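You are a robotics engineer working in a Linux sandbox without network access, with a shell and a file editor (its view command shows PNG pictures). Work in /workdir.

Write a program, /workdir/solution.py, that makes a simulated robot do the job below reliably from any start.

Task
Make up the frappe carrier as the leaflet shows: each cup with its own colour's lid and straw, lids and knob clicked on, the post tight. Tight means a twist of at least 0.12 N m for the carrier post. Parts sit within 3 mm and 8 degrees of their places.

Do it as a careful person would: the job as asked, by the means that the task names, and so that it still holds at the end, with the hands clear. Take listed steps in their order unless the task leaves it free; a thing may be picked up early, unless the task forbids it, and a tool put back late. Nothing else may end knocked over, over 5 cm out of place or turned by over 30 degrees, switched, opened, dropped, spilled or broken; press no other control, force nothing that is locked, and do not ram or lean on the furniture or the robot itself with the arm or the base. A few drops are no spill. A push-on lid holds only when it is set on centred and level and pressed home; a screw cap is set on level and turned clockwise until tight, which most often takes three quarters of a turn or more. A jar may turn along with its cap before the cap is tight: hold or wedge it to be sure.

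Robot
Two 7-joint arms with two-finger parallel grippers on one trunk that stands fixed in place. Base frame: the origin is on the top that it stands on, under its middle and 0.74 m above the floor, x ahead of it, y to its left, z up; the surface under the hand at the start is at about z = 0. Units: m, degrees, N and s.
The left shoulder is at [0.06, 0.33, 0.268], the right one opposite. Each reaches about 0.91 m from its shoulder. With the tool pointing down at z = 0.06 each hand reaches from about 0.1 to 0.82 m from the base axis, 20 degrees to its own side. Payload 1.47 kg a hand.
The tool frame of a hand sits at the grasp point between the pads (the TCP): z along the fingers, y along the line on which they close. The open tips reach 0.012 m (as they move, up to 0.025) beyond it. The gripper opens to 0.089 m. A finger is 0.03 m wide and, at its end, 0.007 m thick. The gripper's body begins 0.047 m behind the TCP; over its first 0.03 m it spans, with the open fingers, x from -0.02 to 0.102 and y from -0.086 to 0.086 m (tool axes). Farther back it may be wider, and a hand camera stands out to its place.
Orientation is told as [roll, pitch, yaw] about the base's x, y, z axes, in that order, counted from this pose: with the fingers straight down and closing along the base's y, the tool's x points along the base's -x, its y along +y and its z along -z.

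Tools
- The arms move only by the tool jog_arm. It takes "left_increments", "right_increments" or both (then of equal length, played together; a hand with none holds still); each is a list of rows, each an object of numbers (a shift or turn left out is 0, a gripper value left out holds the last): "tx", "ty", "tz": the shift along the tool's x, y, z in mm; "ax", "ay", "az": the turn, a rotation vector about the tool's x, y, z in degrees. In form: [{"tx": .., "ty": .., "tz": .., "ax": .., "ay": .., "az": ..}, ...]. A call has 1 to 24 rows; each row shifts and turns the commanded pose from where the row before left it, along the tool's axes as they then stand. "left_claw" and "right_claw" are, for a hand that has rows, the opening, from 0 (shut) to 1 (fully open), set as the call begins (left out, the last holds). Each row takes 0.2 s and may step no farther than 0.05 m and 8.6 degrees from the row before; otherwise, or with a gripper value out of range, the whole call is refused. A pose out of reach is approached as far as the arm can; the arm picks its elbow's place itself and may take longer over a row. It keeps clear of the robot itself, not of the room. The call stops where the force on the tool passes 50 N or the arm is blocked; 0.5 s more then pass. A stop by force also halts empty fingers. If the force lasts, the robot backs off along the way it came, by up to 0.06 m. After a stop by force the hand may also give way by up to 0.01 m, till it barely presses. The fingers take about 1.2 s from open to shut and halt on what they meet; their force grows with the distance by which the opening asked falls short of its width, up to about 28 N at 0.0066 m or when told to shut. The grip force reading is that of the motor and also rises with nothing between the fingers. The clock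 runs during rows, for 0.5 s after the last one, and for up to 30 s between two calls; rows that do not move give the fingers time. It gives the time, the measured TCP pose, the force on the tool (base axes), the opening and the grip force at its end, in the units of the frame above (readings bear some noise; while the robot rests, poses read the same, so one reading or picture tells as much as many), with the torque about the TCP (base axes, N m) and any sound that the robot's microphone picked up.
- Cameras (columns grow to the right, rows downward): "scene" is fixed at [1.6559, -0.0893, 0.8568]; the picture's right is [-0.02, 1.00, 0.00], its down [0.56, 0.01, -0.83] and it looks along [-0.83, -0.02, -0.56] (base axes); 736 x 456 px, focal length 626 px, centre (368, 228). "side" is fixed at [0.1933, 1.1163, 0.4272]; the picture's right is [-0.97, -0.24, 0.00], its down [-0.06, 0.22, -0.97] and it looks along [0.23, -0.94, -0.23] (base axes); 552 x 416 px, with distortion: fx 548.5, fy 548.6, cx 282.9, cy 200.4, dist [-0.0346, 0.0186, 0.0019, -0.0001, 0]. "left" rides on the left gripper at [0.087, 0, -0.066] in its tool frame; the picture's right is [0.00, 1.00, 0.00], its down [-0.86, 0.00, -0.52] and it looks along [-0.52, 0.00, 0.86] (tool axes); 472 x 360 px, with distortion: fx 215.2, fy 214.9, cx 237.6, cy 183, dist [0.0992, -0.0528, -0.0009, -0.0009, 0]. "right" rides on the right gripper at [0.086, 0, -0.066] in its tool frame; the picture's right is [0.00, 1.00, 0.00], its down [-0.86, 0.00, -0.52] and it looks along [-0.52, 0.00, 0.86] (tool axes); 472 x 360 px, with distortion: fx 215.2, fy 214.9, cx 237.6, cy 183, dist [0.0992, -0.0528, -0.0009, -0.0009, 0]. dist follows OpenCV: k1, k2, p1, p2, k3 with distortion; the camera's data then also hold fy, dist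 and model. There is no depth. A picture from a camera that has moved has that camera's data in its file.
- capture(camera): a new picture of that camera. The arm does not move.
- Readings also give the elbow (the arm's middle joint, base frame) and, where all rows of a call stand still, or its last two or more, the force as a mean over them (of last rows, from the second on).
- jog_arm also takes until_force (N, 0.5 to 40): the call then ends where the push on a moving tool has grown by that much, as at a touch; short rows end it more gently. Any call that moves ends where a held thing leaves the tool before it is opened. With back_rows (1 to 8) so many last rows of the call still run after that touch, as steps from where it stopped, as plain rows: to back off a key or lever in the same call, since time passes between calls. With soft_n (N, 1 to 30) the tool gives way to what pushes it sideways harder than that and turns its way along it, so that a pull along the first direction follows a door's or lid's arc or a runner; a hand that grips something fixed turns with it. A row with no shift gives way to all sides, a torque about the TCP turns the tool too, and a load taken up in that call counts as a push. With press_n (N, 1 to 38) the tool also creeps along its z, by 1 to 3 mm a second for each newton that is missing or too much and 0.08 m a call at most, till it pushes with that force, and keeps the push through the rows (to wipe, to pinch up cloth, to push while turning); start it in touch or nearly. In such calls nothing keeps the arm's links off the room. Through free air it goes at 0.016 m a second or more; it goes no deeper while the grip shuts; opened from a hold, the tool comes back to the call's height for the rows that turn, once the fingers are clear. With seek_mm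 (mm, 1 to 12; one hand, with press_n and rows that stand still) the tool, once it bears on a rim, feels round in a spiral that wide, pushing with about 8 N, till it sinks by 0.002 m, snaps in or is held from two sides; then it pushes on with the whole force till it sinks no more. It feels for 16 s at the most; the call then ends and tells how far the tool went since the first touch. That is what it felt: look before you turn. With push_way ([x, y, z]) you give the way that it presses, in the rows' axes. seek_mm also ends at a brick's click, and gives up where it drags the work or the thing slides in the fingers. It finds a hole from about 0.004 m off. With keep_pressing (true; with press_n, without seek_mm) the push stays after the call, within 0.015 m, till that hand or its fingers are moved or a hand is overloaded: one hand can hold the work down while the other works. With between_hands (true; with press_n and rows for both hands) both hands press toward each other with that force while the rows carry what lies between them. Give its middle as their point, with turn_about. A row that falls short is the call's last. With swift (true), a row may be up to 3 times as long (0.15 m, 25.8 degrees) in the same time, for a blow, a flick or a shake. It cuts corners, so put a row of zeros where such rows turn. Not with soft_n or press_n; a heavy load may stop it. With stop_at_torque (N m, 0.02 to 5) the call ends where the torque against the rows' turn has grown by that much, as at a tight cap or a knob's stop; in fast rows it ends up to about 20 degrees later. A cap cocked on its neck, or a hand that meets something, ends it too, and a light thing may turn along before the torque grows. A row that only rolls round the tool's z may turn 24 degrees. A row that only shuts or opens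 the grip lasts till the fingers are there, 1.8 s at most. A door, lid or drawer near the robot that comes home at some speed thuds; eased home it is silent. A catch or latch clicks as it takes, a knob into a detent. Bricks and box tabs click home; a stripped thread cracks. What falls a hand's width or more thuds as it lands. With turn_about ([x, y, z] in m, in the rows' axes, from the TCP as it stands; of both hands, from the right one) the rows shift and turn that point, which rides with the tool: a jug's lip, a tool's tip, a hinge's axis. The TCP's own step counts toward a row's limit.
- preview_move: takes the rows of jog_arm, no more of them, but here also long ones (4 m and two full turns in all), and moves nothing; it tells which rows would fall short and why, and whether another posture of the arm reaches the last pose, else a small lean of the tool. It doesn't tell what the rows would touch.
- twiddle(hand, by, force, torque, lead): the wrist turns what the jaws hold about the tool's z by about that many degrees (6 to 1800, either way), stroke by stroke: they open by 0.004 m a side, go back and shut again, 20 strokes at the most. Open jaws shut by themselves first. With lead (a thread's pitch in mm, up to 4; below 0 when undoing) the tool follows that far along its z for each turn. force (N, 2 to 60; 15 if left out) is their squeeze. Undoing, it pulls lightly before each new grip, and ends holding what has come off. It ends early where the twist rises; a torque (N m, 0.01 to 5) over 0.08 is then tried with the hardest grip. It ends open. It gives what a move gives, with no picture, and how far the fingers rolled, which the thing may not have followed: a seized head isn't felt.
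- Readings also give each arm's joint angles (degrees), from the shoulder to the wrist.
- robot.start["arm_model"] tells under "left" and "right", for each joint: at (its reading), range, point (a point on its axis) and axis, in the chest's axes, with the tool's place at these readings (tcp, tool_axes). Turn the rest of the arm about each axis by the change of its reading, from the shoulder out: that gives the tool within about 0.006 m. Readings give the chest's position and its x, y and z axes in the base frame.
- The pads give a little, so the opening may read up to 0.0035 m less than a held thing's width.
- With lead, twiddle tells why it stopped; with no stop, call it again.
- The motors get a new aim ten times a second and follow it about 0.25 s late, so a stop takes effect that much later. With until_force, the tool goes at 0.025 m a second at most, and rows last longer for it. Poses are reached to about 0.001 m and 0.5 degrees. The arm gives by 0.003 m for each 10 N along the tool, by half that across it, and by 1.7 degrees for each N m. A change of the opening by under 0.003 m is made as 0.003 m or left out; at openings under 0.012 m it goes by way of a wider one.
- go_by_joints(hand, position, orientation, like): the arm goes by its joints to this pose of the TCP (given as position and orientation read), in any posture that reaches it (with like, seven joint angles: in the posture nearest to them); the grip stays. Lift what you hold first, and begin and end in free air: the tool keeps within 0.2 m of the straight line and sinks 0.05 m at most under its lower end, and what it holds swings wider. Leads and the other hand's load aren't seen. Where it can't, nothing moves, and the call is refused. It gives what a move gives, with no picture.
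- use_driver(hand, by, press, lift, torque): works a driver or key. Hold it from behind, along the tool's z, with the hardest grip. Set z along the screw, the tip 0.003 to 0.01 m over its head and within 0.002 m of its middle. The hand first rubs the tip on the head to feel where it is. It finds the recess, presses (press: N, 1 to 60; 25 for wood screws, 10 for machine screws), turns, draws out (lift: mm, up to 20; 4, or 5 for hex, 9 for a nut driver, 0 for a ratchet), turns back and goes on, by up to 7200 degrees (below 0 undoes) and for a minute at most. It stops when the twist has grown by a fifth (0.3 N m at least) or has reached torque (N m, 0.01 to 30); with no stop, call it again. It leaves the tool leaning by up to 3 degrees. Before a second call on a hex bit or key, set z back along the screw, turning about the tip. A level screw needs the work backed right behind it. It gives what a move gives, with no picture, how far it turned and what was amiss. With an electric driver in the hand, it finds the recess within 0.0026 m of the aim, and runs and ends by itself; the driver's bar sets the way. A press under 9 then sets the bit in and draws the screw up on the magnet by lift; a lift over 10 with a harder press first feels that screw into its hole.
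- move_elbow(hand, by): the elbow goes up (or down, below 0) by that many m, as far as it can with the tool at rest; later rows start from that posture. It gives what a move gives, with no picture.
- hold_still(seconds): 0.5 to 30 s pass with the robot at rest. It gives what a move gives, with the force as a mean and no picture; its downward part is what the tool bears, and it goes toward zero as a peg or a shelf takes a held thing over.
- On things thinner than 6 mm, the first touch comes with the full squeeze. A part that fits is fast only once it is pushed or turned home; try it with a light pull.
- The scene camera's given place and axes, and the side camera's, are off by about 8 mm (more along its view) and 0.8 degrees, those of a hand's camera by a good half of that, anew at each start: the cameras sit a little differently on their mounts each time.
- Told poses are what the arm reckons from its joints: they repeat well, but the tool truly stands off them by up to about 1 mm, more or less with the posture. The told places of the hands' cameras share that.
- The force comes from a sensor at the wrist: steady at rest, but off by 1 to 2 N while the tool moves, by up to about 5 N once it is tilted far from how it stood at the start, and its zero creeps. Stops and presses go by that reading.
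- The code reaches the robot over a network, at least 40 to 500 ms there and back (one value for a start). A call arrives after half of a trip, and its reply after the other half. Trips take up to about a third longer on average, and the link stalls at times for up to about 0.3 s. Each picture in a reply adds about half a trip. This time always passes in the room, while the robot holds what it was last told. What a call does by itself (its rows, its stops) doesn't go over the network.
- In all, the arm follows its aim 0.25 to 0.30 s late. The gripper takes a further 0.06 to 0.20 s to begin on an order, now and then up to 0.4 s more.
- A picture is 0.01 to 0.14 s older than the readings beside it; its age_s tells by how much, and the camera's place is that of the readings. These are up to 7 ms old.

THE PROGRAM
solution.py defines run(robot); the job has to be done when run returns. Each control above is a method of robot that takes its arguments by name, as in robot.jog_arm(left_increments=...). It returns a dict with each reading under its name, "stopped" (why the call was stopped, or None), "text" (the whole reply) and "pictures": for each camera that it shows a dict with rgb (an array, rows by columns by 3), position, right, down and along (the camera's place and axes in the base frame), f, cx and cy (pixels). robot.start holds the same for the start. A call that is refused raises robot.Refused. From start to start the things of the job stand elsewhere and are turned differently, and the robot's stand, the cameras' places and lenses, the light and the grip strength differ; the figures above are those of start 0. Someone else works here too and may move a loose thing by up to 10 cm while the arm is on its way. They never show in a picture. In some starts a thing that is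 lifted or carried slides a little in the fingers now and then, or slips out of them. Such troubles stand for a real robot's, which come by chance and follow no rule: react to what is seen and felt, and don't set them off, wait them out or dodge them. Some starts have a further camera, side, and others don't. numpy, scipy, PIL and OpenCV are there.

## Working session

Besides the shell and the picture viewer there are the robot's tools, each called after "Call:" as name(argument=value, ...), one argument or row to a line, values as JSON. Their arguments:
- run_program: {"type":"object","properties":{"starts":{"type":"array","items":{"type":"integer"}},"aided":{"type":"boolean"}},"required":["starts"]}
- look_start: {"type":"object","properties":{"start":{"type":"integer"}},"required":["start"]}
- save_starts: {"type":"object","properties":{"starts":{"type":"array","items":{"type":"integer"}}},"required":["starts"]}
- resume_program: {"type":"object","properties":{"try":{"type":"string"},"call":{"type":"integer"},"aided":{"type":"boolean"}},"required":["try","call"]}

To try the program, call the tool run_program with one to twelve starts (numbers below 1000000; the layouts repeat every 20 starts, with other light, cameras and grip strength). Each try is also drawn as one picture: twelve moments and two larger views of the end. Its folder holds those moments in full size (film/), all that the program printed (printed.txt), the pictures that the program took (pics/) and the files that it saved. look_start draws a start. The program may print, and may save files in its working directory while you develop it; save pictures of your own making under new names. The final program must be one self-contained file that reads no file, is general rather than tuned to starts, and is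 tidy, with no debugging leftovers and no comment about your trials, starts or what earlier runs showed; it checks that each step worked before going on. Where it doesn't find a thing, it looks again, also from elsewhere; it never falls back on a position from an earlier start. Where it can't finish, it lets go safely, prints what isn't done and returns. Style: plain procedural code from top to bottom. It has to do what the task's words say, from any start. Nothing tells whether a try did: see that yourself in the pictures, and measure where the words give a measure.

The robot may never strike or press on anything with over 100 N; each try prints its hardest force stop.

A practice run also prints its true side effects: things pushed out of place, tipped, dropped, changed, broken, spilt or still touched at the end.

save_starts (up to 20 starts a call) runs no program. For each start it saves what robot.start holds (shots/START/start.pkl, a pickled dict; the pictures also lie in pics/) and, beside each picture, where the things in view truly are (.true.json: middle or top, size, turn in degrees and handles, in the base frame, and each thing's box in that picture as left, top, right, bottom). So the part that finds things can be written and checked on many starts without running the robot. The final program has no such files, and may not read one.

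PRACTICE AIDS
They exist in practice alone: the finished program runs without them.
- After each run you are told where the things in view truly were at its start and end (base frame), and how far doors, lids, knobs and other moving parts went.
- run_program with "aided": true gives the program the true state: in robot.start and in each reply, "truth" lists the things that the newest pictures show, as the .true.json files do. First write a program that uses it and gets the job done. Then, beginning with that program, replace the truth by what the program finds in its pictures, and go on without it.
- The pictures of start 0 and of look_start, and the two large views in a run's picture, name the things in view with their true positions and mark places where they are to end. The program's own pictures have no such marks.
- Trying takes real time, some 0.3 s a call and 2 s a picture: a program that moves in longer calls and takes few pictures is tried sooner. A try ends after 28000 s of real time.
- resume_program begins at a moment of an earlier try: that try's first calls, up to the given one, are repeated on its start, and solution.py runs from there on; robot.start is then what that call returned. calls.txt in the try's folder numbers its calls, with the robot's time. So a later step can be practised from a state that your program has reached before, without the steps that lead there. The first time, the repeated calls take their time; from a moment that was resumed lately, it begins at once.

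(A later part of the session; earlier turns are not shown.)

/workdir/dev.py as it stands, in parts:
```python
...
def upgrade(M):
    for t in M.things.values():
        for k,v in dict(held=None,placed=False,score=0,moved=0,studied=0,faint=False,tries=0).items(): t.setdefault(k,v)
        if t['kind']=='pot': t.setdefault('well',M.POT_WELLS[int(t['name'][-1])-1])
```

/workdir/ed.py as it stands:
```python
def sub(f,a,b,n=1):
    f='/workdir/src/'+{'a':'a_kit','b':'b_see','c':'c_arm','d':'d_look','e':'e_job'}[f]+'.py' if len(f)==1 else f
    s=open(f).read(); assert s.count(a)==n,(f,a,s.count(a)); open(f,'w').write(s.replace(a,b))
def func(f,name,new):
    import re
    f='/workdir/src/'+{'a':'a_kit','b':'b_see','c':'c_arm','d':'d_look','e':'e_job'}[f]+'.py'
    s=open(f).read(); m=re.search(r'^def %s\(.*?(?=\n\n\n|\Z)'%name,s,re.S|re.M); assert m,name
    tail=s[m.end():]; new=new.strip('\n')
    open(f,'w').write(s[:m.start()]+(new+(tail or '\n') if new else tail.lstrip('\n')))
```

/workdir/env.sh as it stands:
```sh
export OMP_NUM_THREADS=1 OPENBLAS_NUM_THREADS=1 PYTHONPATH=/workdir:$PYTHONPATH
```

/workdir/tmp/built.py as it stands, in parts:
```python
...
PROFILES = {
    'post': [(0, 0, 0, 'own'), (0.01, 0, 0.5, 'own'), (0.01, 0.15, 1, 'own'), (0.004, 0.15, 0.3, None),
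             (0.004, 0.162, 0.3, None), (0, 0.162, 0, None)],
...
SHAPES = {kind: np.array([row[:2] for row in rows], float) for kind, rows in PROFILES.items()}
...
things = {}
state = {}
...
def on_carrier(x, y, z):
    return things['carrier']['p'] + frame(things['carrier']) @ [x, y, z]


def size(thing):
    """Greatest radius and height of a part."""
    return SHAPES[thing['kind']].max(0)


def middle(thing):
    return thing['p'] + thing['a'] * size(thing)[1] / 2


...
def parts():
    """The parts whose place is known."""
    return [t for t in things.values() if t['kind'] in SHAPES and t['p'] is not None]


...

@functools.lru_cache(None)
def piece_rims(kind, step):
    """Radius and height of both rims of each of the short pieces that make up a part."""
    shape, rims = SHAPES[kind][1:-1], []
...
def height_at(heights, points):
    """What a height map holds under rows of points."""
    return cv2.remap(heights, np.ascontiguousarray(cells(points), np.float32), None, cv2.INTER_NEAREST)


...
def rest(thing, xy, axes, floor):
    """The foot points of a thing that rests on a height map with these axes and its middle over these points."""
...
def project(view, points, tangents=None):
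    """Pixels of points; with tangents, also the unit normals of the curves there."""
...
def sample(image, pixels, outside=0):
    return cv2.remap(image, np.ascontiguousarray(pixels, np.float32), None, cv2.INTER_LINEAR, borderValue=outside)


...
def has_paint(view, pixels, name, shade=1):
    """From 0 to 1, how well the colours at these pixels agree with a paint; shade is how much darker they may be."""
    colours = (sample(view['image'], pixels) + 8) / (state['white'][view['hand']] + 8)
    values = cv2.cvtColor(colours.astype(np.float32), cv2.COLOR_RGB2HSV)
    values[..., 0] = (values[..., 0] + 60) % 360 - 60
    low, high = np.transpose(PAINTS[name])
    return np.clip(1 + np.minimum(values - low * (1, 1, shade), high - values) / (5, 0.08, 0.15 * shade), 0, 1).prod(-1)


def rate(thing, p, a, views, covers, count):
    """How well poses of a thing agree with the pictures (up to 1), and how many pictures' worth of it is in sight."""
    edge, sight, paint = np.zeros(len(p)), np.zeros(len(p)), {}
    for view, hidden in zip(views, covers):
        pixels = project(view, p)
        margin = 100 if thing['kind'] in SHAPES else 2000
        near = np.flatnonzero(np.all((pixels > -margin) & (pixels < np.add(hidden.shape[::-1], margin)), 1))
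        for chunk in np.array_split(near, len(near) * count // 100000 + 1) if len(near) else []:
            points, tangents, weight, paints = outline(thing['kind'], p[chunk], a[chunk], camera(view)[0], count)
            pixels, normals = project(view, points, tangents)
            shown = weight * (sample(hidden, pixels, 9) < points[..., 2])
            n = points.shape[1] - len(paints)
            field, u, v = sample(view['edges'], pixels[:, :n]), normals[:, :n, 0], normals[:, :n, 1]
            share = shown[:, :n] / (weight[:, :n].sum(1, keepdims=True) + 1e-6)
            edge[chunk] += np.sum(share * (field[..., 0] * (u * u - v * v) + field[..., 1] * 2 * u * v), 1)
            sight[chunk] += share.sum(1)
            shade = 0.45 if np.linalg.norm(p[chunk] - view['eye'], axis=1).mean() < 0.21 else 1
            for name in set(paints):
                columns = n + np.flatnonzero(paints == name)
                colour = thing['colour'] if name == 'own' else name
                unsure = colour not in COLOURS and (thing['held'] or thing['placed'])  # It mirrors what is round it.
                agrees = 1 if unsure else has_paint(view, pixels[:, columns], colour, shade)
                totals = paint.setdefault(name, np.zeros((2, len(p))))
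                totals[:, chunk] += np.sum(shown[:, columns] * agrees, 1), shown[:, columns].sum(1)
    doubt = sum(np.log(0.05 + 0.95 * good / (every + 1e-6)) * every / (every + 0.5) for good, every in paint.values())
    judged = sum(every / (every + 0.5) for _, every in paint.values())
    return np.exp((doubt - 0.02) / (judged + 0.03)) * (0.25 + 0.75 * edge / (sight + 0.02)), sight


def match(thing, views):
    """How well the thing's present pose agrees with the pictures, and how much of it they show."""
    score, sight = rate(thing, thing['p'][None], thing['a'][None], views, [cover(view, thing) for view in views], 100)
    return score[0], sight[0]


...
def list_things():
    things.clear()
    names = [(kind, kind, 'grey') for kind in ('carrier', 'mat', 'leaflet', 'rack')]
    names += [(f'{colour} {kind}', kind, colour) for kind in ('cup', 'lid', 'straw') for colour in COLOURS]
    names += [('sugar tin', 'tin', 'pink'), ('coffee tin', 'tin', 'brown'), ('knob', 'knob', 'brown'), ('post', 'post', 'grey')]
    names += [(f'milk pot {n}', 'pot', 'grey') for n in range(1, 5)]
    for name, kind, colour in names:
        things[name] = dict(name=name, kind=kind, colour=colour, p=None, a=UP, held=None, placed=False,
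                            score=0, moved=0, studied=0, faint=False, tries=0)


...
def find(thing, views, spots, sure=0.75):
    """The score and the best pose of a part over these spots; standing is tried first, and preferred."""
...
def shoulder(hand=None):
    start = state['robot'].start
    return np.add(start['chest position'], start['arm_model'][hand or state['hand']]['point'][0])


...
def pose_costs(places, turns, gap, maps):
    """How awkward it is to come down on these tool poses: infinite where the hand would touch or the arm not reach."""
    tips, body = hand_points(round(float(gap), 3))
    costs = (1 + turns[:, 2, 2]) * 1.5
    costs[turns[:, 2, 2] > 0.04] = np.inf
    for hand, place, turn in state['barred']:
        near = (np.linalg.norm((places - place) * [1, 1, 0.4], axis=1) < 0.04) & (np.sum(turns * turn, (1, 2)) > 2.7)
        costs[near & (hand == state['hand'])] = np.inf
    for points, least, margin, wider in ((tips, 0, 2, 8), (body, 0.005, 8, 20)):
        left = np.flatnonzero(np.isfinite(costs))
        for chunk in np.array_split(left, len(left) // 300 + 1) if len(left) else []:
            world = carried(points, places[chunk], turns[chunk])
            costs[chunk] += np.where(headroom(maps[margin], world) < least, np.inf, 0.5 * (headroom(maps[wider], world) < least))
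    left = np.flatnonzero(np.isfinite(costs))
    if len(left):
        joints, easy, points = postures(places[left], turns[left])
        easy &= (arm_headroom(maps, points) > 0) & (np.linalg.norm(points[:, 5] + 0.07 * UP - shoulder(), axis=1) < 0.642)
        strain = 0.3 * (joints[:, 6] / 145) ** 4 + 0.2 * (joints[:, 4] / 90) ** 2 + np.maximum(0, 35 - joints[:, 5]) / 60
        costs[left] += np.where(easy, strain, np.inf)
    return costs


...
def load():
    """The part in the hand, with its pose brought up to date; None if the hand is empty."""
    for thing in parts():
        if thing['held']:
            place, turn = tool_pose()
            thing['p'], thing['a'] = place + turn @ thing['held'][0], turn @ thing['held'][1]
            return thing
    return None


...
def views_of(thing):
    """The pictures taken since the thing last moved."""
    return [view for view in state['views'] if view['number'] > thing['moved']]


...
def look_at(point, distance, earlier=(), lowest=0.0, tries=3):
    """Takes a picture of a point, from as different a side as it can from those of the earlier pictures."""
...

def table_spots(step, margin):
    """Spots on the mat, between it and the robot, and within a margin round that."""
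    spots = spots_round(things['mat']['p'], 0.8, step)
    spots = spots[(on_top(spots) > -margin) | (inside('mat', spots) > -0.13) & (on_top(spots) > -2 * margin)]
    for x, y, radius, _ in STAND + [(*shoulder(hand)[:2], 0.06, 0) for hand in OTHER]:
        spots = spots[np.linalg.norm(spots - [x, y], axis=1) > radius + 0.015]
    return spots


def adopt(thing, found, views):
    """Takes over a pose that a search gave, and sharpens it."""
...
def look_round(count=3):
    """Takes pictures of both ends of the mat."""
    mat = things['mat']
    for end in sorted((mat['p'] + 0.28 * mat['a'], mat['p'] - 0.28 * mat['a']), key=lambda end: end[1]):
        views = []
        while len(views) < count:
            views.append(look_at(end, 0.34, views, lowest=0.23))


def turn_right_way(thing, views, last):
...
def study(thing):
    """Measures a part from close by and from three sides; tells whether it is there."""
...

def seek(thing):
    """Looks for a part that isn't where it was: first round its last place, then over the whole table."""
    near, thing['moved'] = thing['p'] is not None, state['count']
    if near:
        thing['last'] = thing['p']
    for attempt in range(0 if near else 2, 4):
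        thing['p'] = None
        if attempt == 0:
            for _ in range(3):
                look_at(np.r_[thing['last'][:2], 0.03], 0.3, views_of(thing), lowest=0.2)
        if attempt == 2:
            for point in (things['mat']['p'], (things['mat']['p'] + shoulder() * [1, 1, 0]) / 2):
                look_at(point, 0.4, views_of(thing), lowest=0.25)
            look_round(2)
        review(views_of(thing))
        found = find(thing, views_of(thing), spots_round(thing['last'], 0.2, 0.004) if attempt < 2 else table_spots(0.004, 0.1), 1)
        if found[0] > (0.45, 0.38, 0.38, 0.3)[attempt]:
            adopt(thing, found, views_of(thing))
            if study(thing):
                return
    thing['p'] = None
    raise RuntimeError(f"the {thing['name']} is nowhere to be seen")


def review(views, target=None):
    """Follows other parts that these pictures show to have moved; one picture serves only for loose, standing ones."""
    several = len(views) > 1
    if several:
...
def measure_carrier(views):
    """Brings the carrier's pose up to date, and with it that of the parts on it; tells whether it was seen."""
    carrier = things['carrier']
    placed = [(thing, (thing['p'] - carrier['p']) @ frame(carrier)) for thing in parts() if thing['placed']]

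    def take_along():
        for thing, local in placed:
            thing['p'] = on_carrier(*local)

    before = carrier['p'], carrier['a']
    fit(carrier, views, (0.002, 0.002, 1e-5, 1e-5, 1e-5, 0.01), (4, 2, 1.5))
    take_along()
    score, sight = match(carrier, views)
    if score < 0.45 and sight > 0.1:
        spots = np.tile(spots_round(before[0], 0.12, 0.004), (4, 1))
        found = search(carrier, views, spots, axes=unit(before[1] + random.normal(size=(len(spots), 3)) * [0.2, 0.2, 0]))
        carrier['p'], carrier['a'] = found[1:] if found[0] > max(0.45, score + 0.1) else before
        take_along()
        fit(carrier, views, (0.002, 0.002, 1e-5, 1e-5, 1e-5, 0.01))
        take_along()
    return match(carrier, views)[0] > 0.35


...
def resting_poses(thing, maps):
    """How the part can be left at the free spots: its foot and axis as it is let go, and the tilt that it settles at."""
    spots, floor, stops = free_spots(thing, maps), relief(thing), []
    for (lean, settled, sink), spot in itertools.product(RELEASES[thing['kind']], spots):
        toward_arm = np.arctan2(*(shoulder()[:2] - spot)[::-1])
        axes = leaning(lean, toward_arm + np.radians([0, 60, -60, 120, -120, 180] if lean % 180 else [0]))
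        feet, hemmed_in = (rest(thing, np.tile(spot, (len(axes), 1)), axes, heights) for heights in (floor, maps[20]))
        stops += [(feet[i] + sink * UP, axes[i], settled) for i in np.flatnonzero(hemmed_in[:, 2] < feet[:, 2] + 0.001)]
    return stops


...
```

```bash
cd /workdir && W=200 ./L 013_start8 205 260 | grep -v "look_at" | head -90
```

```text
 205 526.6 = study True red straw p [ 0.3492 -0.1978 0.0126] tilt 93.5 ERR [ 0.1 -0.8 0. ] tt 93 m 0.84/1.0 v58 cpu 5.6
 205 526.6 = plan ([0.3141,-0.22,0.0311],..,0.0080,0.0220) red straw p [ 0.3492 -0.1978 0.0126] tilt 93.5 ERR [ 0.1 -0.8 0. ] tt 93 cpu 3.7
 206 526.6 > j 21 {'claw': 0.25} [0.314,-0.2196,0.0908] [-15.0,3.5,-155.6] gap 0.0221 F [0.0,0.0,0.1] 
 207 539.3 = locate True red straw p [ 0.349 -0.1972 0.0125] tilt 93.4 ERR [-0. -0.4 0. ] tt 93 m 0.78/0.7 v59 
 208 539.3 > j 1 [0.3141,-0.2193,0.0867] [-15.0,3.5,-155.2] gap 0.0221 F [0.2,-0.1,0.2] 
 209 541.6 > j 9 {'uf': 5} [0.3143,-0.2209,0.0422] [-15.1,3.4,-155.6] gap 0.0221 F [0.0,0.0,0.3] 
 210 544.0 > j 4 {'uf': 5} [0.314,-0.2186,0.0311] [-15.1,3.4,-155.3] gap 0.0221 F [-0.3,-0.1,0.3] 
 211 545.5 > j 1 {'claw': 0.0} [0.3138,-0.2195,0.0314] [-15.1,3.4,-155.2] gap 0.0076 F [0.1,-0.1,0.2] 
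 212 546.9 = measure_grip 0.7687 red straw p [ 0.3494 -0.1983 0.0128] tilt 93.5 held [40. 1.3 21.4] 90.0 ERR [ 0.5 -1.9 -0.8] tt 93 m 0.77/0.9 v60 
 212 546.9 = take ([0.736,-0.2836,0.0116],[-0.9976,-0.0686,0.0],90) red straw p [ 0.3494 -0.1983 0.0128] tilt 93.5 held [40. 1.3 21.4] 90.0 ERR [ 0.5 -1.9 -0.8] tt 93 cpu 12.4
 212 546.9 set_down red straw ([0.736,-0.2836,0.0116],[-0.9976,-0.0686,0.0],90)
 213 546.9 > j 4 [0.3136,-0.2186,0.0927] [-14.6,3.2,-155.2] gap 0.0076 F [0.1,0.0,0.3] 
 214 550.1 > j 24 [0.6956,-0.2849,0.0828] [-0.1,0.2,-176.1] gap 0.0076 F [0.0,-0.1,0.1] 
 215 555.5 > j 5 {'uf': 5} [0.6961,-0.2852,0.0577] [-0.3,-0.3,-176.1] gap 0.0076 F [0.0,0.0,0.2] 
 216 557.1 = measure_grip 0.6208 red straw p [ 0.7354 -0.2839 0.034 ] tilt 89.0 held [39.4 1.5 23.5] 89.3 ERR [-1.4 -2. -1.6] tt 90 m 0.62/0.9 v61 
 217 557.1 > j 3 {'uf': 4} [0.6969,-0.2836,0.0476] [-0.3,0.9,-176.1] gap 0.0076 F [0.1,-0.2,0.2] 
 218 559.4 > j 13 {'uf': 2.5} [0.6958,-0.2855,0.0342] [-0.3,0.6,-176.1] gap 0.0076 F [0.2,0.0,1.4] STOP row 12 : touch
 219 562.3 > j 1 {'claw': 0.25} [0.6958,-0.2855,0.0342] [-0.3,0.6,-176.1] gap 0.0216 F [-0.1,0.0,0.2] 
 220 563.5 > j 6 [0.6956,-0.2849,0.0938] [-0.2,0.7,-176.1] gap 0.0216 F [0.1,0.0,0.1] 
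 220 565.3 = set_down None red straw p [ 0.7354 -0.2841 0.0116] tilt 90.0 ERR [ -1.4 -2.3 -25.4] tt 90 
 220 565.3 take red straw
 220 565.3 study red straw
 221 565.3 > j 9 {'claw': 1.0} [0.678,-0.2857,0.1166] [-0.1,-0.1,-164.9] gap 0.0888 F [0.0,0.0,0.2] 
 223 568.1 > j 20 {'claw': 1.0} [0.6551,-0.3059,0.1161] [-0.2,0.1,74.9] gap 0.0888 F [-0.1,0.0,0.1] 
 224 573.5 > move_elbow {'by': 0.03} [0.6546,-0.306,0.1162] [-0.2,0.1,75.0] gap 0.0888 F [-0.1,0.1,0.2] 
 226 574.8 > j 18 {'claw': 1.0} [0.6546,-0.2886,0.1158] [0.1,0.0,-162.3] gap 0.0888 F [-0.1,0.0,0.1] 
 227 579.9 > j 17 {'claw': 1.0} [0.6532,-0.2734,0.1164] [-0.1,-0.1,-60.0] gap 0.0888 F [0.0,0.0,0.3] 
 228 583.9 = study True red straw p [ 0.7361 -0.2797 0.0113] tilt 90.0 ERR [ 0.3 -1.9 -0.7] tt 90 m 0.89/1.0 v64 cpu 4.9
 228 583.9 = plan ([0.5985,-0.2893,0.033],..,0.0080,0.0220) red straw p [ 0.7361 -0.2797 0.0113] tilt 90.0 ERR [ 0.3 -1.9 -0.7] tt 90 
 229 583.9 > j 19 {'claw': 0.25} [0.5982,-0.289,0.0929] [-0.4,-0.1,-175.9] gap 0.0223 F [-0.1,0.0,0.1] 
 230 592.9 = locate True red straw p [ 0.7363 -0.2801 0.0113] tilt 90.0 ERR [ 0.5 -2.2 -0.7] tt 90 m 0.86/0.7 v65 
 231 592.9 > j 1 [0.599,-0.2895,0.0875] [0.3,0.0,-176.4] gap 0.0223 F [-0.1,0.1,0.3] 
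 232 594.8 > j 9 {'uf': 5} [0.599,-0.2895,0.0459] [0.0,0.1,-176.1] gap 0.0223 F [0.0,0.2,0.4] 
 233 597.2 > j 5 {'uf': 5} [0.5986,-0.2893,0.0332] [0.1,0.1,-176.1] gap 0.0223 F [0.7,-0.4,1.3] 
 234 598.9 > j 1 {'claw': 0.0} [0.5984,-0.2894,0.0331] [0.1,0.1,-176.1] gap 0.0076 F [-0.1,0.0,0.3] 
 235 600.2 = measure_grip 0.6434 red straw p [ 0.7248 -0.2814 -0.0045] tilt 90.0 held [126.6 0.6 37.8] 89.9 ERR [-11.1 -1.1 -16.5] tt 90 m 0.64/0.8 v66 
 235 600.2 = take None red straw p [ 0.7248 -0.2814 -0.0045] tilt 90.0 held [126.6 0.6 37.8] 89.9 ERR [-11.1 -1.1 -16.5] tt 90 cpu 8.5
 235 600.2 put_in red straw
 235 600.2 line_up red straw
 236 600.2 > j 2 [0.5988,-0.2892,0.0642] [0.0,0.1,-176.1] gap 0.0076 F [0.1,0.0,-0.1] 
 237 602.7 > j 15 [0.5694,-0.2559,0.17] [35.7,-60.3,-144.5] gap 0.0076 F [-0.6,1.2,0.9] 
 238 606.3 > j 15 [0.481,-0.1667,0.3695] [-74.5,-89.6,-30.5] gap 0.0076 F [-0.7,2.1,1.0] 
 239 609.9 > j 6 {'uf': 5} [0.4815,-0.1651,0.3436] [-73.5,-89.6,-31.5] gap 0.0076 F [-0.7,2.1,1.1] 
 240 611.8 > j 3 {'uf': 4} [0.4766,-0.1828,0.3436] [-67.1,-89.6,-37.9] gap 0.0076 F [-0.7,2.2,1.0] 
 241 613.1 = measure_grip 0.6824 red straw p [ 0.4671 -0.2188 0.217 ] tilt 0.3 held [126.5 1. 37.5] 89.9 ERR [ -3.6 -16. 11. ] tt 0 m 0.68/0.8 v67 
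 241 613.1 = measure_carrier False m 0.13/0.0 v67 c [ 0.4708 -0.1389] 135.08 
 241 613.1 = line_up False red straw p [ 0.4671 -0.2188 0.217 ] tilt 0.3 held [126.5 1. 37.5] 89.9 ERR [ -3.6 -16. 11. ] tt 0 cpu 2.4
 241 613.1 = put_in False red straw p [ 0.4671 -0.2188 0.217 ] tilt 0.3 held [126.5 1. 37.5] 89.9 ERR [ -3.6 -16. 11. ] tt 0 cpu 2.4
 241 613.1 set_down red straw None
 242 613.1 > j 14 [0.5971,-0.2939,0.1676] [33.8,-48.8,-146.8] gap 0.0076 F [-0.4,1.0,0.7] 
 243 618.9 > j 14 [0.6109,-0.2917,0.0994] [0.3,0.1,-176.0] gap 0.0076 F [0.0,0.0,0.3] 
 244 622.3 > j 6 {'uf': 5} [0.6095,-0.2917,0.0738] [-0.1,0.3,-176.0] gap 0.0076 F [0.2,0.1,0.2] 
 245 624.1 = measure_grip 0.6688 red straw p [ 0.7359 -0.2829 0.0369] tilt 90.2 held [126.5 0.1 37.5] 89.9 ERR [-10.9 -1.3 -16.4] tt 90 m 0.67/0.8 v68 
 246 624.1 > j 3 {'uf': 4} [0.6091,-0.2919,0.0618] [-0.3,-0.1,-176.0] gap 0.0076 F [-0.1,0.1,0.4] 
 247 626.5 > j 12 {'uf': 2.5} [0.6108,-0.2919,0.0436] [-0.3,-0.1,-176.0] gap 0.0076 F [0.1,0.2,0.3] 
 248 629.5 > j 1 {'claw': 0.25} [0.6108,-0.2919,0.0435] [-0.3,-0.1,-176.0] gap 0.0216 F [-0.1,0.1,0.3] 
 249 630.7 > j 6 [0.6107,-0.2916,0.1034] [-0.3,-0.1,-176.0] gap 0.0216 F [0.1,0.1,0.3] 
 249 632.5 = set_down None red straw p [ 0.7369 -0.2832 0.0116] tilt 90.0 ERR [ -9.9 -1.3 -41.4] tt 90 
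 249 632.5 take red straw
 249 632.5 study red straw
 250 632.5 > j 9 {'claw': 1.0} [0.6766,-0.2979,0.1165] [0.0,0.2,150.1] gap 0.0888 F [-0.2,0.2,0.4] 
 252 635.3 > j 20 {'claw': 1.0} [0.6634,-0.2705,0.1165] [-0.1,0.1,-90.0] gap 0.0888 F [0.1,0.1,0.3] 
 254 640.6 > j 17 {'claw': 1.0} [0.6571,-0.289,0.1162] [0.2,-0.2,154.7] gap 0.0888 F [0.3,0.3,0.3] 
 255 645.5 > j 16 {'claw': 1.0} [0.6519,-0.3033,0.1157] [0.3,-0.1,60.0] gap 0.0888 F [0.0,0.0,0.2] 
 256 649.3 = study True red straw p [ 0.7479 -0.2833 0.0114] tilt 89.9 ERR [ 0.1 -1.5 -0.5] tt 90 m 0.88/1.0 v71 cpu 5.2
 256 649.3 = plan ([0.6103,-0.2929,0.0333],..,0.0080,0.0220) red straw p [ 0.7479 -0.2833 0.0114] tilt 89.9 ERR [ 0.1 -1.5 -0.5] tt 90 
 257 649.3 > j 21 {'claw': 0.25} [0.6103,-0.2929,0.0932] [0.2,-0.1,-176.0] gap 0.0223 F [0.0,0.1,0.2] 
 258 658.9 = locate True red straw p [ 0.7485 -0.2836 0.0113] tilt 89.9 ERR [ 0.7 -1.7 -0.5] tt 90 m 0.87/0.7 v72 
 259 658.9 > j 1 [0.6114,-0.2935,0.0893] [0.2,-0.1,-176.0] gap 0.0223 F [0.0,0.0,0.3] 
 260 660.5 > j 9 {'uf': 5} [0.6114,-0.2921,0.0442] [-0.2,0.1,-176.0] gap 0.0223 F [0.0,0.0,0.3] 
```

```bash
cd /workdir && . ./env.sh && python3 - <<'E'
import cv2,numpy as np,glob
print(sorted(glob.glob('runs/013_start8/v0[6-9]*.jpg')))
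ims=[cv2.resize(cv2.imread(f'runs/013_start8/v{n:03d}.jpg'),(708,540),interpolation=cv2.INTER_AREA) for n in (60,66,67,73)]
cv2.imwrite('tmp/o.png',np.vstack([np.hstack(ims[:2]),np.hstack(ims[2:])]))
E
W=200 ./L 013_start8 260 307 | grep -v "look_at\|> j\|> move" | head -50;  W=200 ./L 013_start8 142 205 | grep -v "look_at\|> j\|> move" | head -50
```

```text
['runs/013_start8/v060.jpg', 'runs/013_start8/v061.jpg', 'runs/013_start8/v064.jpg', 'runs/013_start8/v065.jpg', 'runs/013_start8/v066.jpg', 'runs/013_start8/v067.jpg', 'runs/013_start8/v068.jpg', 'runs/013_start8/v071.jpg', 'runs/013_start8/v072.jpg', 'runs/013_start8/v073.jpg', 'runs/013_start8/v074.jpg', 'runs/013_start8/v077.jpg', 'runs/013_start8/v078.jpg', 'runs/013_start8/v079.jpg', 'runs/013_start8/v082.jpg', 'runs/013_start8/v083.jpg', 'runs/013_start8/v084.jpg', 'runs/013_start8/v087.jpg', 'runs/013_start8/v088.jpg', 'runs/013_start8/v089.jpg', 'runs/013_start8/v092.jpg', 'runs/013_start8/v093.jpg', 'runs/013_start8/v094.jpg', 'runs/013_start8/v095.jpg', 'runs/013_start8/v096.jpg', 'runs/013_start8/v099.jpg']
 263 665.7 = measure_grip 0.6114 red straw p [ 0.7353 -0.2849 0.0011] tilt 89.9 held [124.8 0.4 32.2] 90.1 ERR [-12.5 -0.9 -10.7] tt 90 m 0.61/0.8 v73 
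 263 665.7 = take None red straw p [ 0.7353 -0.2849 0.0011] tilt 89.9 held [124.8 0.4 32.2] 90.1 ERR [-12.5 -0.9 -10.7] tt 90 cpu 7.9
 263 665.7 put_in red straw
 263 665.7 line_up red straw
 263 665.7 = line_up False red straw p [ 0.7353 -0.2849 0.0011] tilt 89.9 held [124.8 0.4 32.2] 90.1 ERR [-12.5 -0.9 -10.7] tt 90 
 263 665.7 = put_in False red straw p [ 0.7353 -0.2849 0.0011] tilt 89.9 held [124.8 0.4 32.2] 90.1 ERR [-12.5 -0.9 -10.7] tt 90 
 263 665.7 set_down red straw None
 267 672.1 = measure_grip 0.6585 red straw p [ 0.7362 -0.2838 0.0255] tilt 90.1 held [124.8 0.1 42.2] 90.1 ERR [-12.6 -0.9 -20.6] tt 90 m 0.66/0.8 v74 
 271 680.1 = set_down None red straw p [ 0.7364 -0.2835 0.0116] tilt 90.0 ERR [-12.5 -0.6 -34.4] tt 90 
 271 680.1 take red straw
 271 680.1 study red straw
 278 697.0 = study True red straw p [ 0.7484 -0.2837 0.0114] tilt 89.9 ERR [ 0.6 -1.3 -0.5] tt 90 m 0.88/1.0 v77 cpu 4.7
 278 697.0 = plan ([0.6107,-0.2922,0.0334],..,0.0080,0.0220) red straw p [ 0.7484 -0.2837 0.0114] tilt 89.9 ERR [ 0.6 -1.3 -0.5] tt 90 
 280 705.4 = locate True red straw p [ 0.7494 -0.2841 0.0114] tilt 89.9 ERR [ 1.5 -1.6 -0.5] tt 90 m 0.87/0.7 v78 
 285 712.6 = measure_grip 0.1284 red straw p [ 0.7488 -0.2841 0.0119] tilt 89.9 held [137.7 -0.8 20.5] 90.3 ERR [ 0. -0.4 0. ] tt 90 m 0.13/0.0 v79 
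 287 716.1 PRINT red straw: what the fingers held doesn't look like the red straw
 287 716.1 recover
 289 719.1 = recover None 
 289 719.1 take red straw
 289 719.1 study red straw
 296 736.2 = study True red straw p [ 0.7491 -0.2907 0.0116] tilt 89.9 ERR [ 0.3 -1.2 -0.2] tt 90 m 0.88/1.0 v82 cpu 4.3
 296 736.2 = plan ([0.6114,-0.2989,0.0337],..,0.0080,0.0220) red straw p [ 0.7491 -0.2907 0.0116] tilt 89.9 ERR [ 0.3 -1.2 -0.2] tt 90 
 298 744.2 = locate True red straw p [ 0.7501 -0.2911 0.0115] tilt 89.8 ERR [ 1.3 -1.5 -0.2] tt 90 m 0.87/0.7 v83 
 303 751.2 = measure_grip 0.1284 red straw p [ 0.7501 -0.2912 0.0116] tilt 89.8 held [137.6 -0.1 21.7] 90.1 ERR [ 1.3 0.3 -0.1] tt 90 m 0.13/0.0 v84 
 305 755.3 PRINT red straw: what the fingers held doesn't look like the red straw
 305 755.3 recover
 307 758.4 = recover None 
 307 758.4 give_up
 307 758.4 = give_up None 
 307 758.4 = bring None red straw p [ 0.7501 -0.2912 0.0116] tilt 89.8 ERR [ 1.3 0.3 -0.1] tt 90 cpu 86.9
 307 758.4 CHECKPOINT 307 red straw
 307 758.4 bring red straw
 307 758.4 take red straw
 307 758.4 study red straw
 142 361.8 PRINT red straw: the red straw slipped out of the fingers
 142 361.8 recover
 143 363.0 seek red straw
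 151 381.2 = measure_carrier True m 0.87/0.6 v43 c [ 0.4707 -0.1389] 135.01 
 151 381.2 study red straw
 159 405.8 = study True red straw p [ 0.2408 -0.2343 0.0032] tilt 90.0 ERR [-0.1 -0.6 -0.8] tt 90 m 0.79/1.0 v46 cpu 4.6
 159 405.8 = seek None red straw p [ 0.2408 -0.2343 0.0032] tilt 90.0 ERR [-0.1 -0.6 -0.8] tt 90 cpu 10.6
 159 405.8 = recover None cpu 10.6
 159 405.8 take red straw
 159 405.8 = plan None red straw p [ 0.2408 -0.2343 0.0032] tilt 90.0 ERR [-0.1 -0.6 -0.8] tt 90 cpu 2.8
 159 405.8 seek red straw
 168 434.4 = measure_carrier True m 0.85/0.7 v49 c [ 0.4708 -0.1389] 135.08 
 168 434.4 study red straw
 177 458.6 = study True red straw p [ 0.2408 -0.2346 0.0034] tilt 89.8 ERR [ 0. -0.8 -0.3] tt 90 m 0.81/1.0 v52 cpu 5.0
 177 458.6 = seek None red straw p [ 0.2408 -0.2346 0.0034] tilt 89.8 ERR [ 0. -0.8 -0.3] tt 90 cpu 10.2
 177 458.6 PRINT red straw: there is no way to take the red straw
 177 458.6 recover
 179 464.8 = recover None 
 179 464.8 take red straw
 179 464.8 = plan ([0.3069,-0.2698,0.0254],..,0.0080,0.0220) red straw p [ 0.2408 -0.2346 0.0034] tilt 89.8 ERR [ 0. -0.8 -0.3] tt 90 cpu 3.8
 183 480.5 = locate True red straw p [ 0.241 -0.2338 0.0036] tilt 89.9 ERR [ 0.2 -0.1 -0.4] tt 90 m 0.82/1.0 v53 
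 188 488.1 = measure_grip 0.7513 red straw p [ 0.2407 -0.2337 0.0041] tilt 89.9 held [75.9 0.2 20.7] 90.2 ERR [-0.1 -0.1 0.2] tt 90 m 0.75/1.0 v54 
 188 488.1 = take ([0.3493,-0.1975,0.0116],[-0.9091,-0.4165,0.0],90) red straw p [ 0.2407 -0.2337 0.0041] tilt 89.9 held [75.9 0.2 20.7] 90.2 ERR [-0.1 -0.1 0.2] tt 90 cpu 7.0
 188 488.1 set_down red straw ([0.3493,-0.1975,0.0116],[-0.9091,-0.4165,0.0],90)
 193 500.1 = measure_grip 0.5153 red straw p [ 0.3492 -0.1968 0.0365] tilt 90.2 held [76.3 -0.4 21.3] 90.2 ERR [ 0.1 -0. -0.7] tt 90 m 0.52/1.0 v55 
 197 508.1 = set_down None red straw p [ 0.349 -0.197 0.0116] tilt 90.0 ERR [ -0.2 -0.2 -25.4] tt 90 
 197 508.1 take red straw
 197 508.1 study red straw
 205 526.6 = study True red straw p [ 0.3492 -0.1978 0.0126] tilt 93.5 ERR [ 0.1 -0.8 0. ] tt 93 m 0.84/1.0 v58 cpu 5.6
 205 526.6 = plan ([0.3141,-0.22,0.0311],..,0.0080,0.0220) red straw p [ 0.3492 -0.1978 0.0126] tilt 93.5 ERR [ 0.1 -0.8 0. ] tt 93 cpu 3.7
```

View /workdir/tmp/o.png

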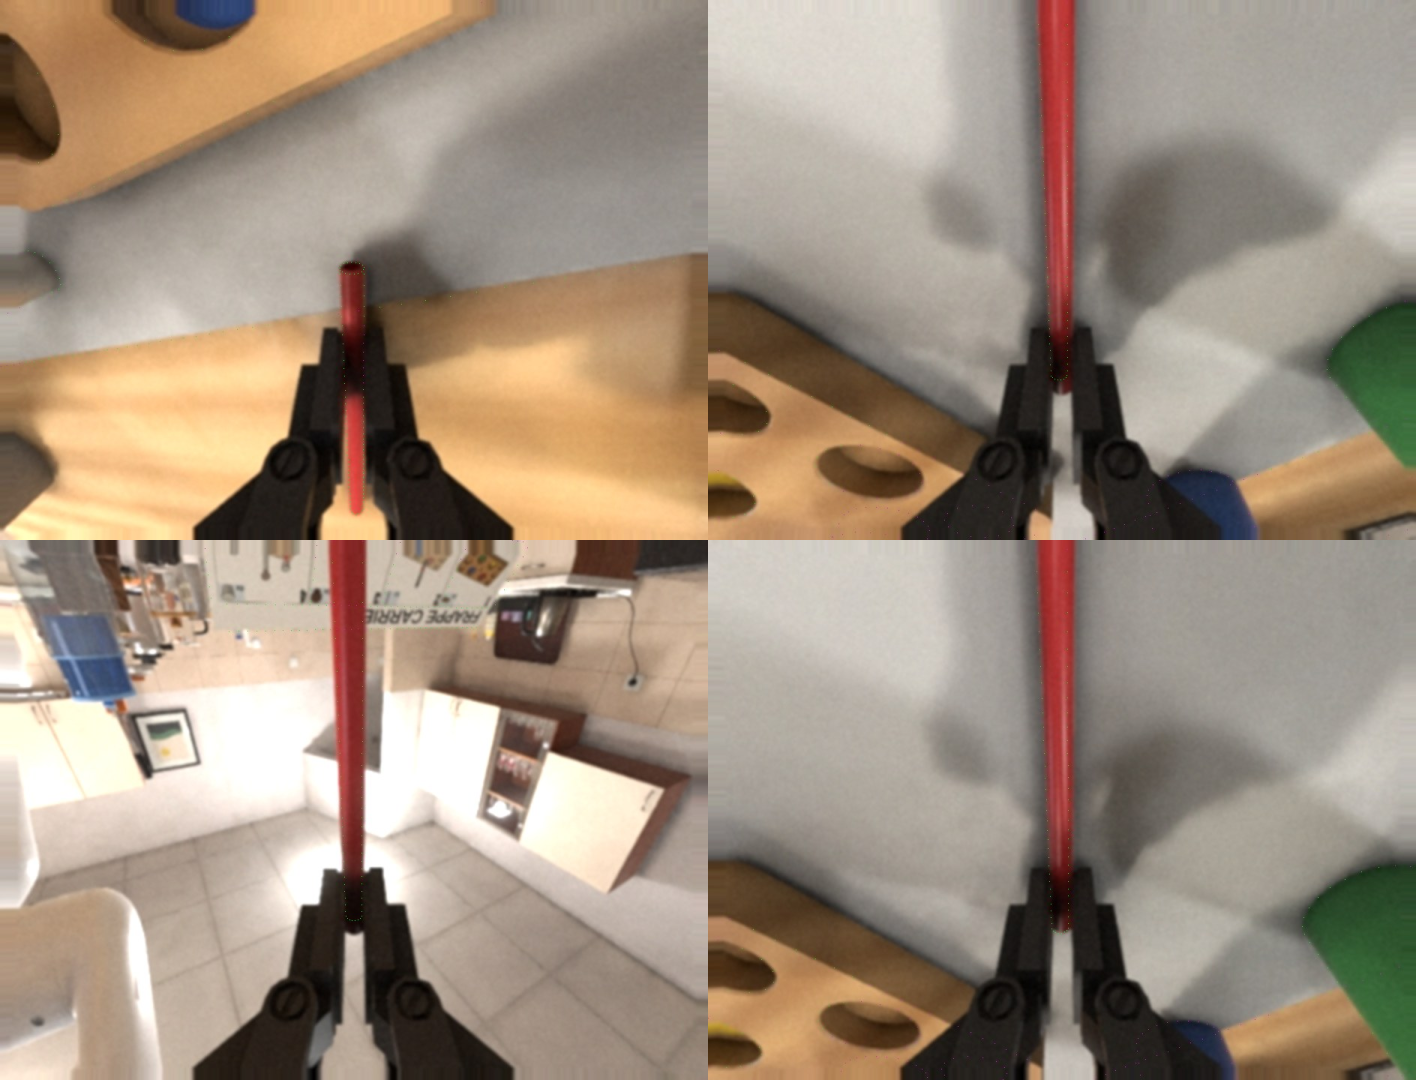

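```bash
cd /workdir && . ./env.sh && cp -r src tmp/src_ctx7 && python3 - <<'E'
from ed import *
# margin test on the middle
sub('b',"""        pixels = project(view, p)
        margin = 100 if thing['kind'] in SHAPES else 2000
""","""        pixels, margin = (project(view, p + a * size(thing)[1] / 2), 100) if thing['kind'] in SHAPES else (project(view, p), 2000)
""")
sub('b',"""    colours = (sample(view['image'], pixels) + 8)""","""    if name == 'steel':  # It mirrors the mat or the table.
        return np.maximum(has_paint(view, pixels, 'grey', shade), has_paint(view, pixels, 'wood', shade / 2))
    colours = (sample(view['image'], pixels) + 8)""")
sub('b',"('post', 'post', 'grey')","('post', 'post', 'steel')")
sub('a',"(0.01, 0.15, 1, 'own')","(0.01, 0.15, 1, 'grey')")
sub('c',"((tips, 0, 2, 8),","((tips, -0.001, 2, 8),")
sub('e',"@functools.lru_cache(None)\n@functools.lru_cache(None)\n","@functools.lru_cache(None)\n")
func('d','seek','''
def seek(thing):
    """Looks for a part that isn't where it was: first round its last place, then over the whole table."""
    near, thing['moved'], spots = thing['p'] is not None, state['count'], table_spots(0.004, 0.1)
    if near:
        thing['last'] = thing['p']
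    for attempt in range(0 if near else 2, 4):
        thing['p'] = None
        if attempt == 0:
            look_from_sides(np.r_[thing['last'][:2], 0.03], 0.3, lowest=0.2)
        if attempt == 2:
            for point in (things['mat']['p'], (things['mat']['p'] + shoulder() * [1, 1, 0]) / 2):
                look_from_sides(point, 0.4, 1, 0.25)
            look_round(2)
        where = spots[np.linalg.norm(spots - thing['last'][:2], axis=1) < 0.2] if attempt < 2 else spots
        if not len(where) or not views_of(thing):
            continue
        review(views_of(thing))
        found = find(thing, views_of(thing), where, 1)
        if found[0] > (0.45, 0.38, 0.38, 0.3)[attempt]:
            adopt(thing, found, views_of(thing))
            if study(thing):
                return
            spots = spots[np.linalg.norm(spots - middle(thing)[:2], axis=1) > 0.025]
    thing['p'] = None
    raise RuntimeError(f"the {thing['name']} is nowhere to be seen")
''')
sub('d',"""def table_spots(step, margin):""",'''def look_from_sides(point, distance, count=3, lowest=0.0):
    """Up to so many pictures of a point, each from another side."""
    views = []
    try:
        while len(views) < count:
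            views.append(look_at(point, distance, views, lowest))
    except RuntimeError as trouble:
        print(f'Only {len(views)} of {count} pictures were taken: {trouble}')
    return views


def table_spots(step, margin):''')
sub('d',"""        views = []
        while len(views) < count:
            views.append(look_at(end, 0.34, views, lowest=0.23))
""","""        look_from_sides(end, 0.34, count, 0.23)
""")
sub('d',"""    views = []
    while len(views) < 3:
        views.append(look_at(middle(thing), 0.2, views))
    found =""","""    views = look_from_sides(middle(thing), 0.2)
    if not views:
        return False
    found =""")
sub('e',"""    views = []
    while len(views) < 3:
        views.append(look_at(on_carrier(0, 0, 0.06), 0.3, views, lowest=0.25))
    review(views)
""","""    review(look_from_sides(on_carrier(0, 0, 0.06), 0.3, lowest=0.25))
""")
sub('d',"""    for thing in parts():
        near = min(np.linalg.norm(middle(thing) - view['eye']) for view in views) < 0.45
""","""    for thing in parts():
        near = any(np.linalg.norm(middle(thing) - view['eye']) < 0.45 for view in views)
""")
sub('d',"""tells whether it was seen.\"\"\"""","""False if the pictures deny it.\"\"\"""")
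sub('d',"    return match(carrier, views)[0] > 0.35","    return sight < 0.1 or match(carrier, views)[0] > 0.35")
sub('e',"""        feet, hemmed_in = (rest(thing, np.tile(spot, (len(axes), 1)), axes, heights) for heights in (floor, maps[20]))
""","""        flat = np.full_like(floor, height_at(floor, spot[None, None])[0, 0])
        feet, hemmed_in = (rest(thing, np.tile(spot, (len(axes), 1)), axes, heights) for heights in (flat, maps[20]))
""")
sub('dev.py',"        if t['kind']=='pot': t.setdefault","        if t['kind']=='post': t['colour']='steel'\n        if t['kind']=='pot': t.setdefault") if 0 else None
s=open('dev.py').read().replace("        if t['kind']=='pot': t.setdefault","        if t['kind']=='post': t['colour']='steel'\n        if t['kind']=='pot': t.setdefault"); open('dev.py','w').write(s)
E
cat tmp/g8.py tmp/g9.py | head -60; ls runs/013_start8/state* runs/013_start11/state*;  grep -n "PRINT\|INJECT\|FAILED\|CHECKP" runs/013_start11/log.txt | cut -c1-150
```

```text
# measure_grip after simulated slides (prior shifted up) and swivels: level/vertical foot error (mm)
from dev import *
import collections
M=load(); R=collections.defaultdict(list)
for run in sys.argv[1:]:
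  first=True
  for s in snaps(run):
    if s['what']=='locate': first=True
    if s['what']!='measure_grip': continue
    lifted=not first; first=False
    v=restore(M,run,s); t=M.things[s['name']]; place,turn=s['tool']
    if t['kind'] not in('straw','post','tin','cup') : continue
    p0,a0=t['p'],t['a']; m=M.measure_grip(t,v,lifted); ref=t['p'],t['a']; q=true_for(M,t,s['truth'])
    R[t['kind'],lifted,'self'].append(np.linalg.norm((M.middle(t)-q['centre'])[:2])*1000 if q else 0); R[t['kind'],lifted,'selfz'].append(abs((M.middle(t)-q['centre'])[2])*1000 if q else 0)
    piv=place+turn[:,2]*0.015
    for dz,sw in ((0.003,0),(.006,0),(.01,0),(.025,0),(0,.05),(0,-.05),(0,.12)) if lifted else ((0,.05),(0,-.05),(0,.12)):
        if dz>0.02 and t['kind']!='post': continue
        S=M.turned(sw*turn[:,1]); t['p']=piv+S@(ref[0]-piv)+[0,0,dz]; t['a']=S@ref[1]
        M.measure_grip(t,v,lifted); e=(t['p']-ref[0])*1000; R[t['kind'],lifted,str((dz,sw))].append(np.hypot(*e[:2]))
for k in sorted(R): print(k,len(R[k]),np.percentile(R[k],[50,80,100]).round(1))
from dev import *
M=load(); ims=[]
for run in sys.argv[1:]:
  first=True
  for s in snaps(run):
    if s['what']=='locate': first=True
    if s['what']!='measure_grip': continue
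    lifted=not first; first=False
    if 'straw' not in s['name']: continue
    v=restore(M,run,s); t=M.things[s['name']]; place,turn=s['tool']; q=true_for(M,t,s['truth'])
    if not lifted: M.measure_grip(t,v,False); held=t['held']; z0=(np.array(q['centre'])-place)@turn; continue
    t['held']=held; t['p'],t['a']=place+turn@held[0],turn@held[1]
    M.measure_grip(t,v,True); h=M.cover(v,t)
    ef=M.ends_at(t,v,h,t['p'][None],t['a'][None])[0]; et=M.ends_at(t,v,h,(t['p']+0.15*t['a'])[None],-t['a'][None])[0]
    print(run,v['number'],t['name'],'true slide',(((np.array(q['centre'])-place)@turn-z0)*1000).round(1),q['tilt'],'err',((M.middle(t)-q['centre'])@turn*1000).round(1),'tilt %.1f ends %.2f %.2f'%(M.tilt(t['a']),ef,et))
    o=draw(M,v,[t],3); ims.append(o[330:1000,620:810])
cv2.imwrite('tmp/a.png',np.hstack(ims[:8]))
runs/013_start11/state_129.pkl
runs/013_start11/state_184.pkl
runs/013_start11/state_198.pkl
runs/013_start11/state_213.pkl
runs/013_start11/state_228.pkl
runs/013_start11/state_243.pkl
runs/013_start11/state_258.pkl
runs/013_start11/state_273.pkl
runs/013_start11/state_289.pkl
runs/013_start11/state_29.pkl
runs/013_start11/state_305.pkl
runs/013_start11/state_320.pkl
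runs/013_start11/state_336.pkl
runs/013_start11/state_81.pkl
runs/013_start8/state_130.pkl
runs/013_start8/state_159.pkl
runs/013_start8/state_29.pkl
runs/013_start8/state_307.pkl
runs/013_start8/state_441.pkl
runs/013_start8/state_75.pkl
118:  47  156.8    INJECT blue cup
120:  48  162.6  PRINT blue cup: the blue cup slipped out of the fingers
187:  81  250.9 CHECKPOINT 81 blue cup
201:  90  268.0    INJECT blue lid
203:  91  274.5  PRINT blue lid: the blue lid slipped out of the fingers
276: 129  369.8 CHECKPOINT 129 blue lid
292: 140  394.6    INJECT blue straw
294: 141  399.4  PRINT blue straw: the blue straw slipped out of the fingers
344: 168  476.6  PRINT blue straw: the blue straw slipped out of the fingers
411: 196  572.2  PRINT blue straw: there is no way to take the blue straw
447: 211  620.2  PRINT blue straw: there is no way to take the blue straw
485: 226  670.0  PRINT blue straw: there is no way to take the blue straw
521: 241  716.2  PRINT blue straw: there is no way to take the blue straw
529: 243  722.1 CHECKPOINT 243 blue straw
562: 256  760.5  PRINT blue straw: there is no way to take the blue straw
598: 271  805.4  PRINT blue straw: there is no way to take the blue straw
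635: 287  852.6  PRINT blue straw: there is no way to take the blue straw
672: 303  900.5  PRINT blue straw: there is no way to take the blue straw
708: 318  947.1  PRINT blue straw: there is no way to take the blue straw
745: 334  995.8  PRINT blue straw: there is no way to take the blue straw
753: 336 1003.0 CHECKPOINT 336 blue straw
754: 336 1003.0 FAILED blue straw
771: 346 1033.3 PRINT Not done: red cup, yellow cup, green cup, red lid, yellow lid, green lid, red straw, yellow straw, green straw, sugar tin, coffe
```

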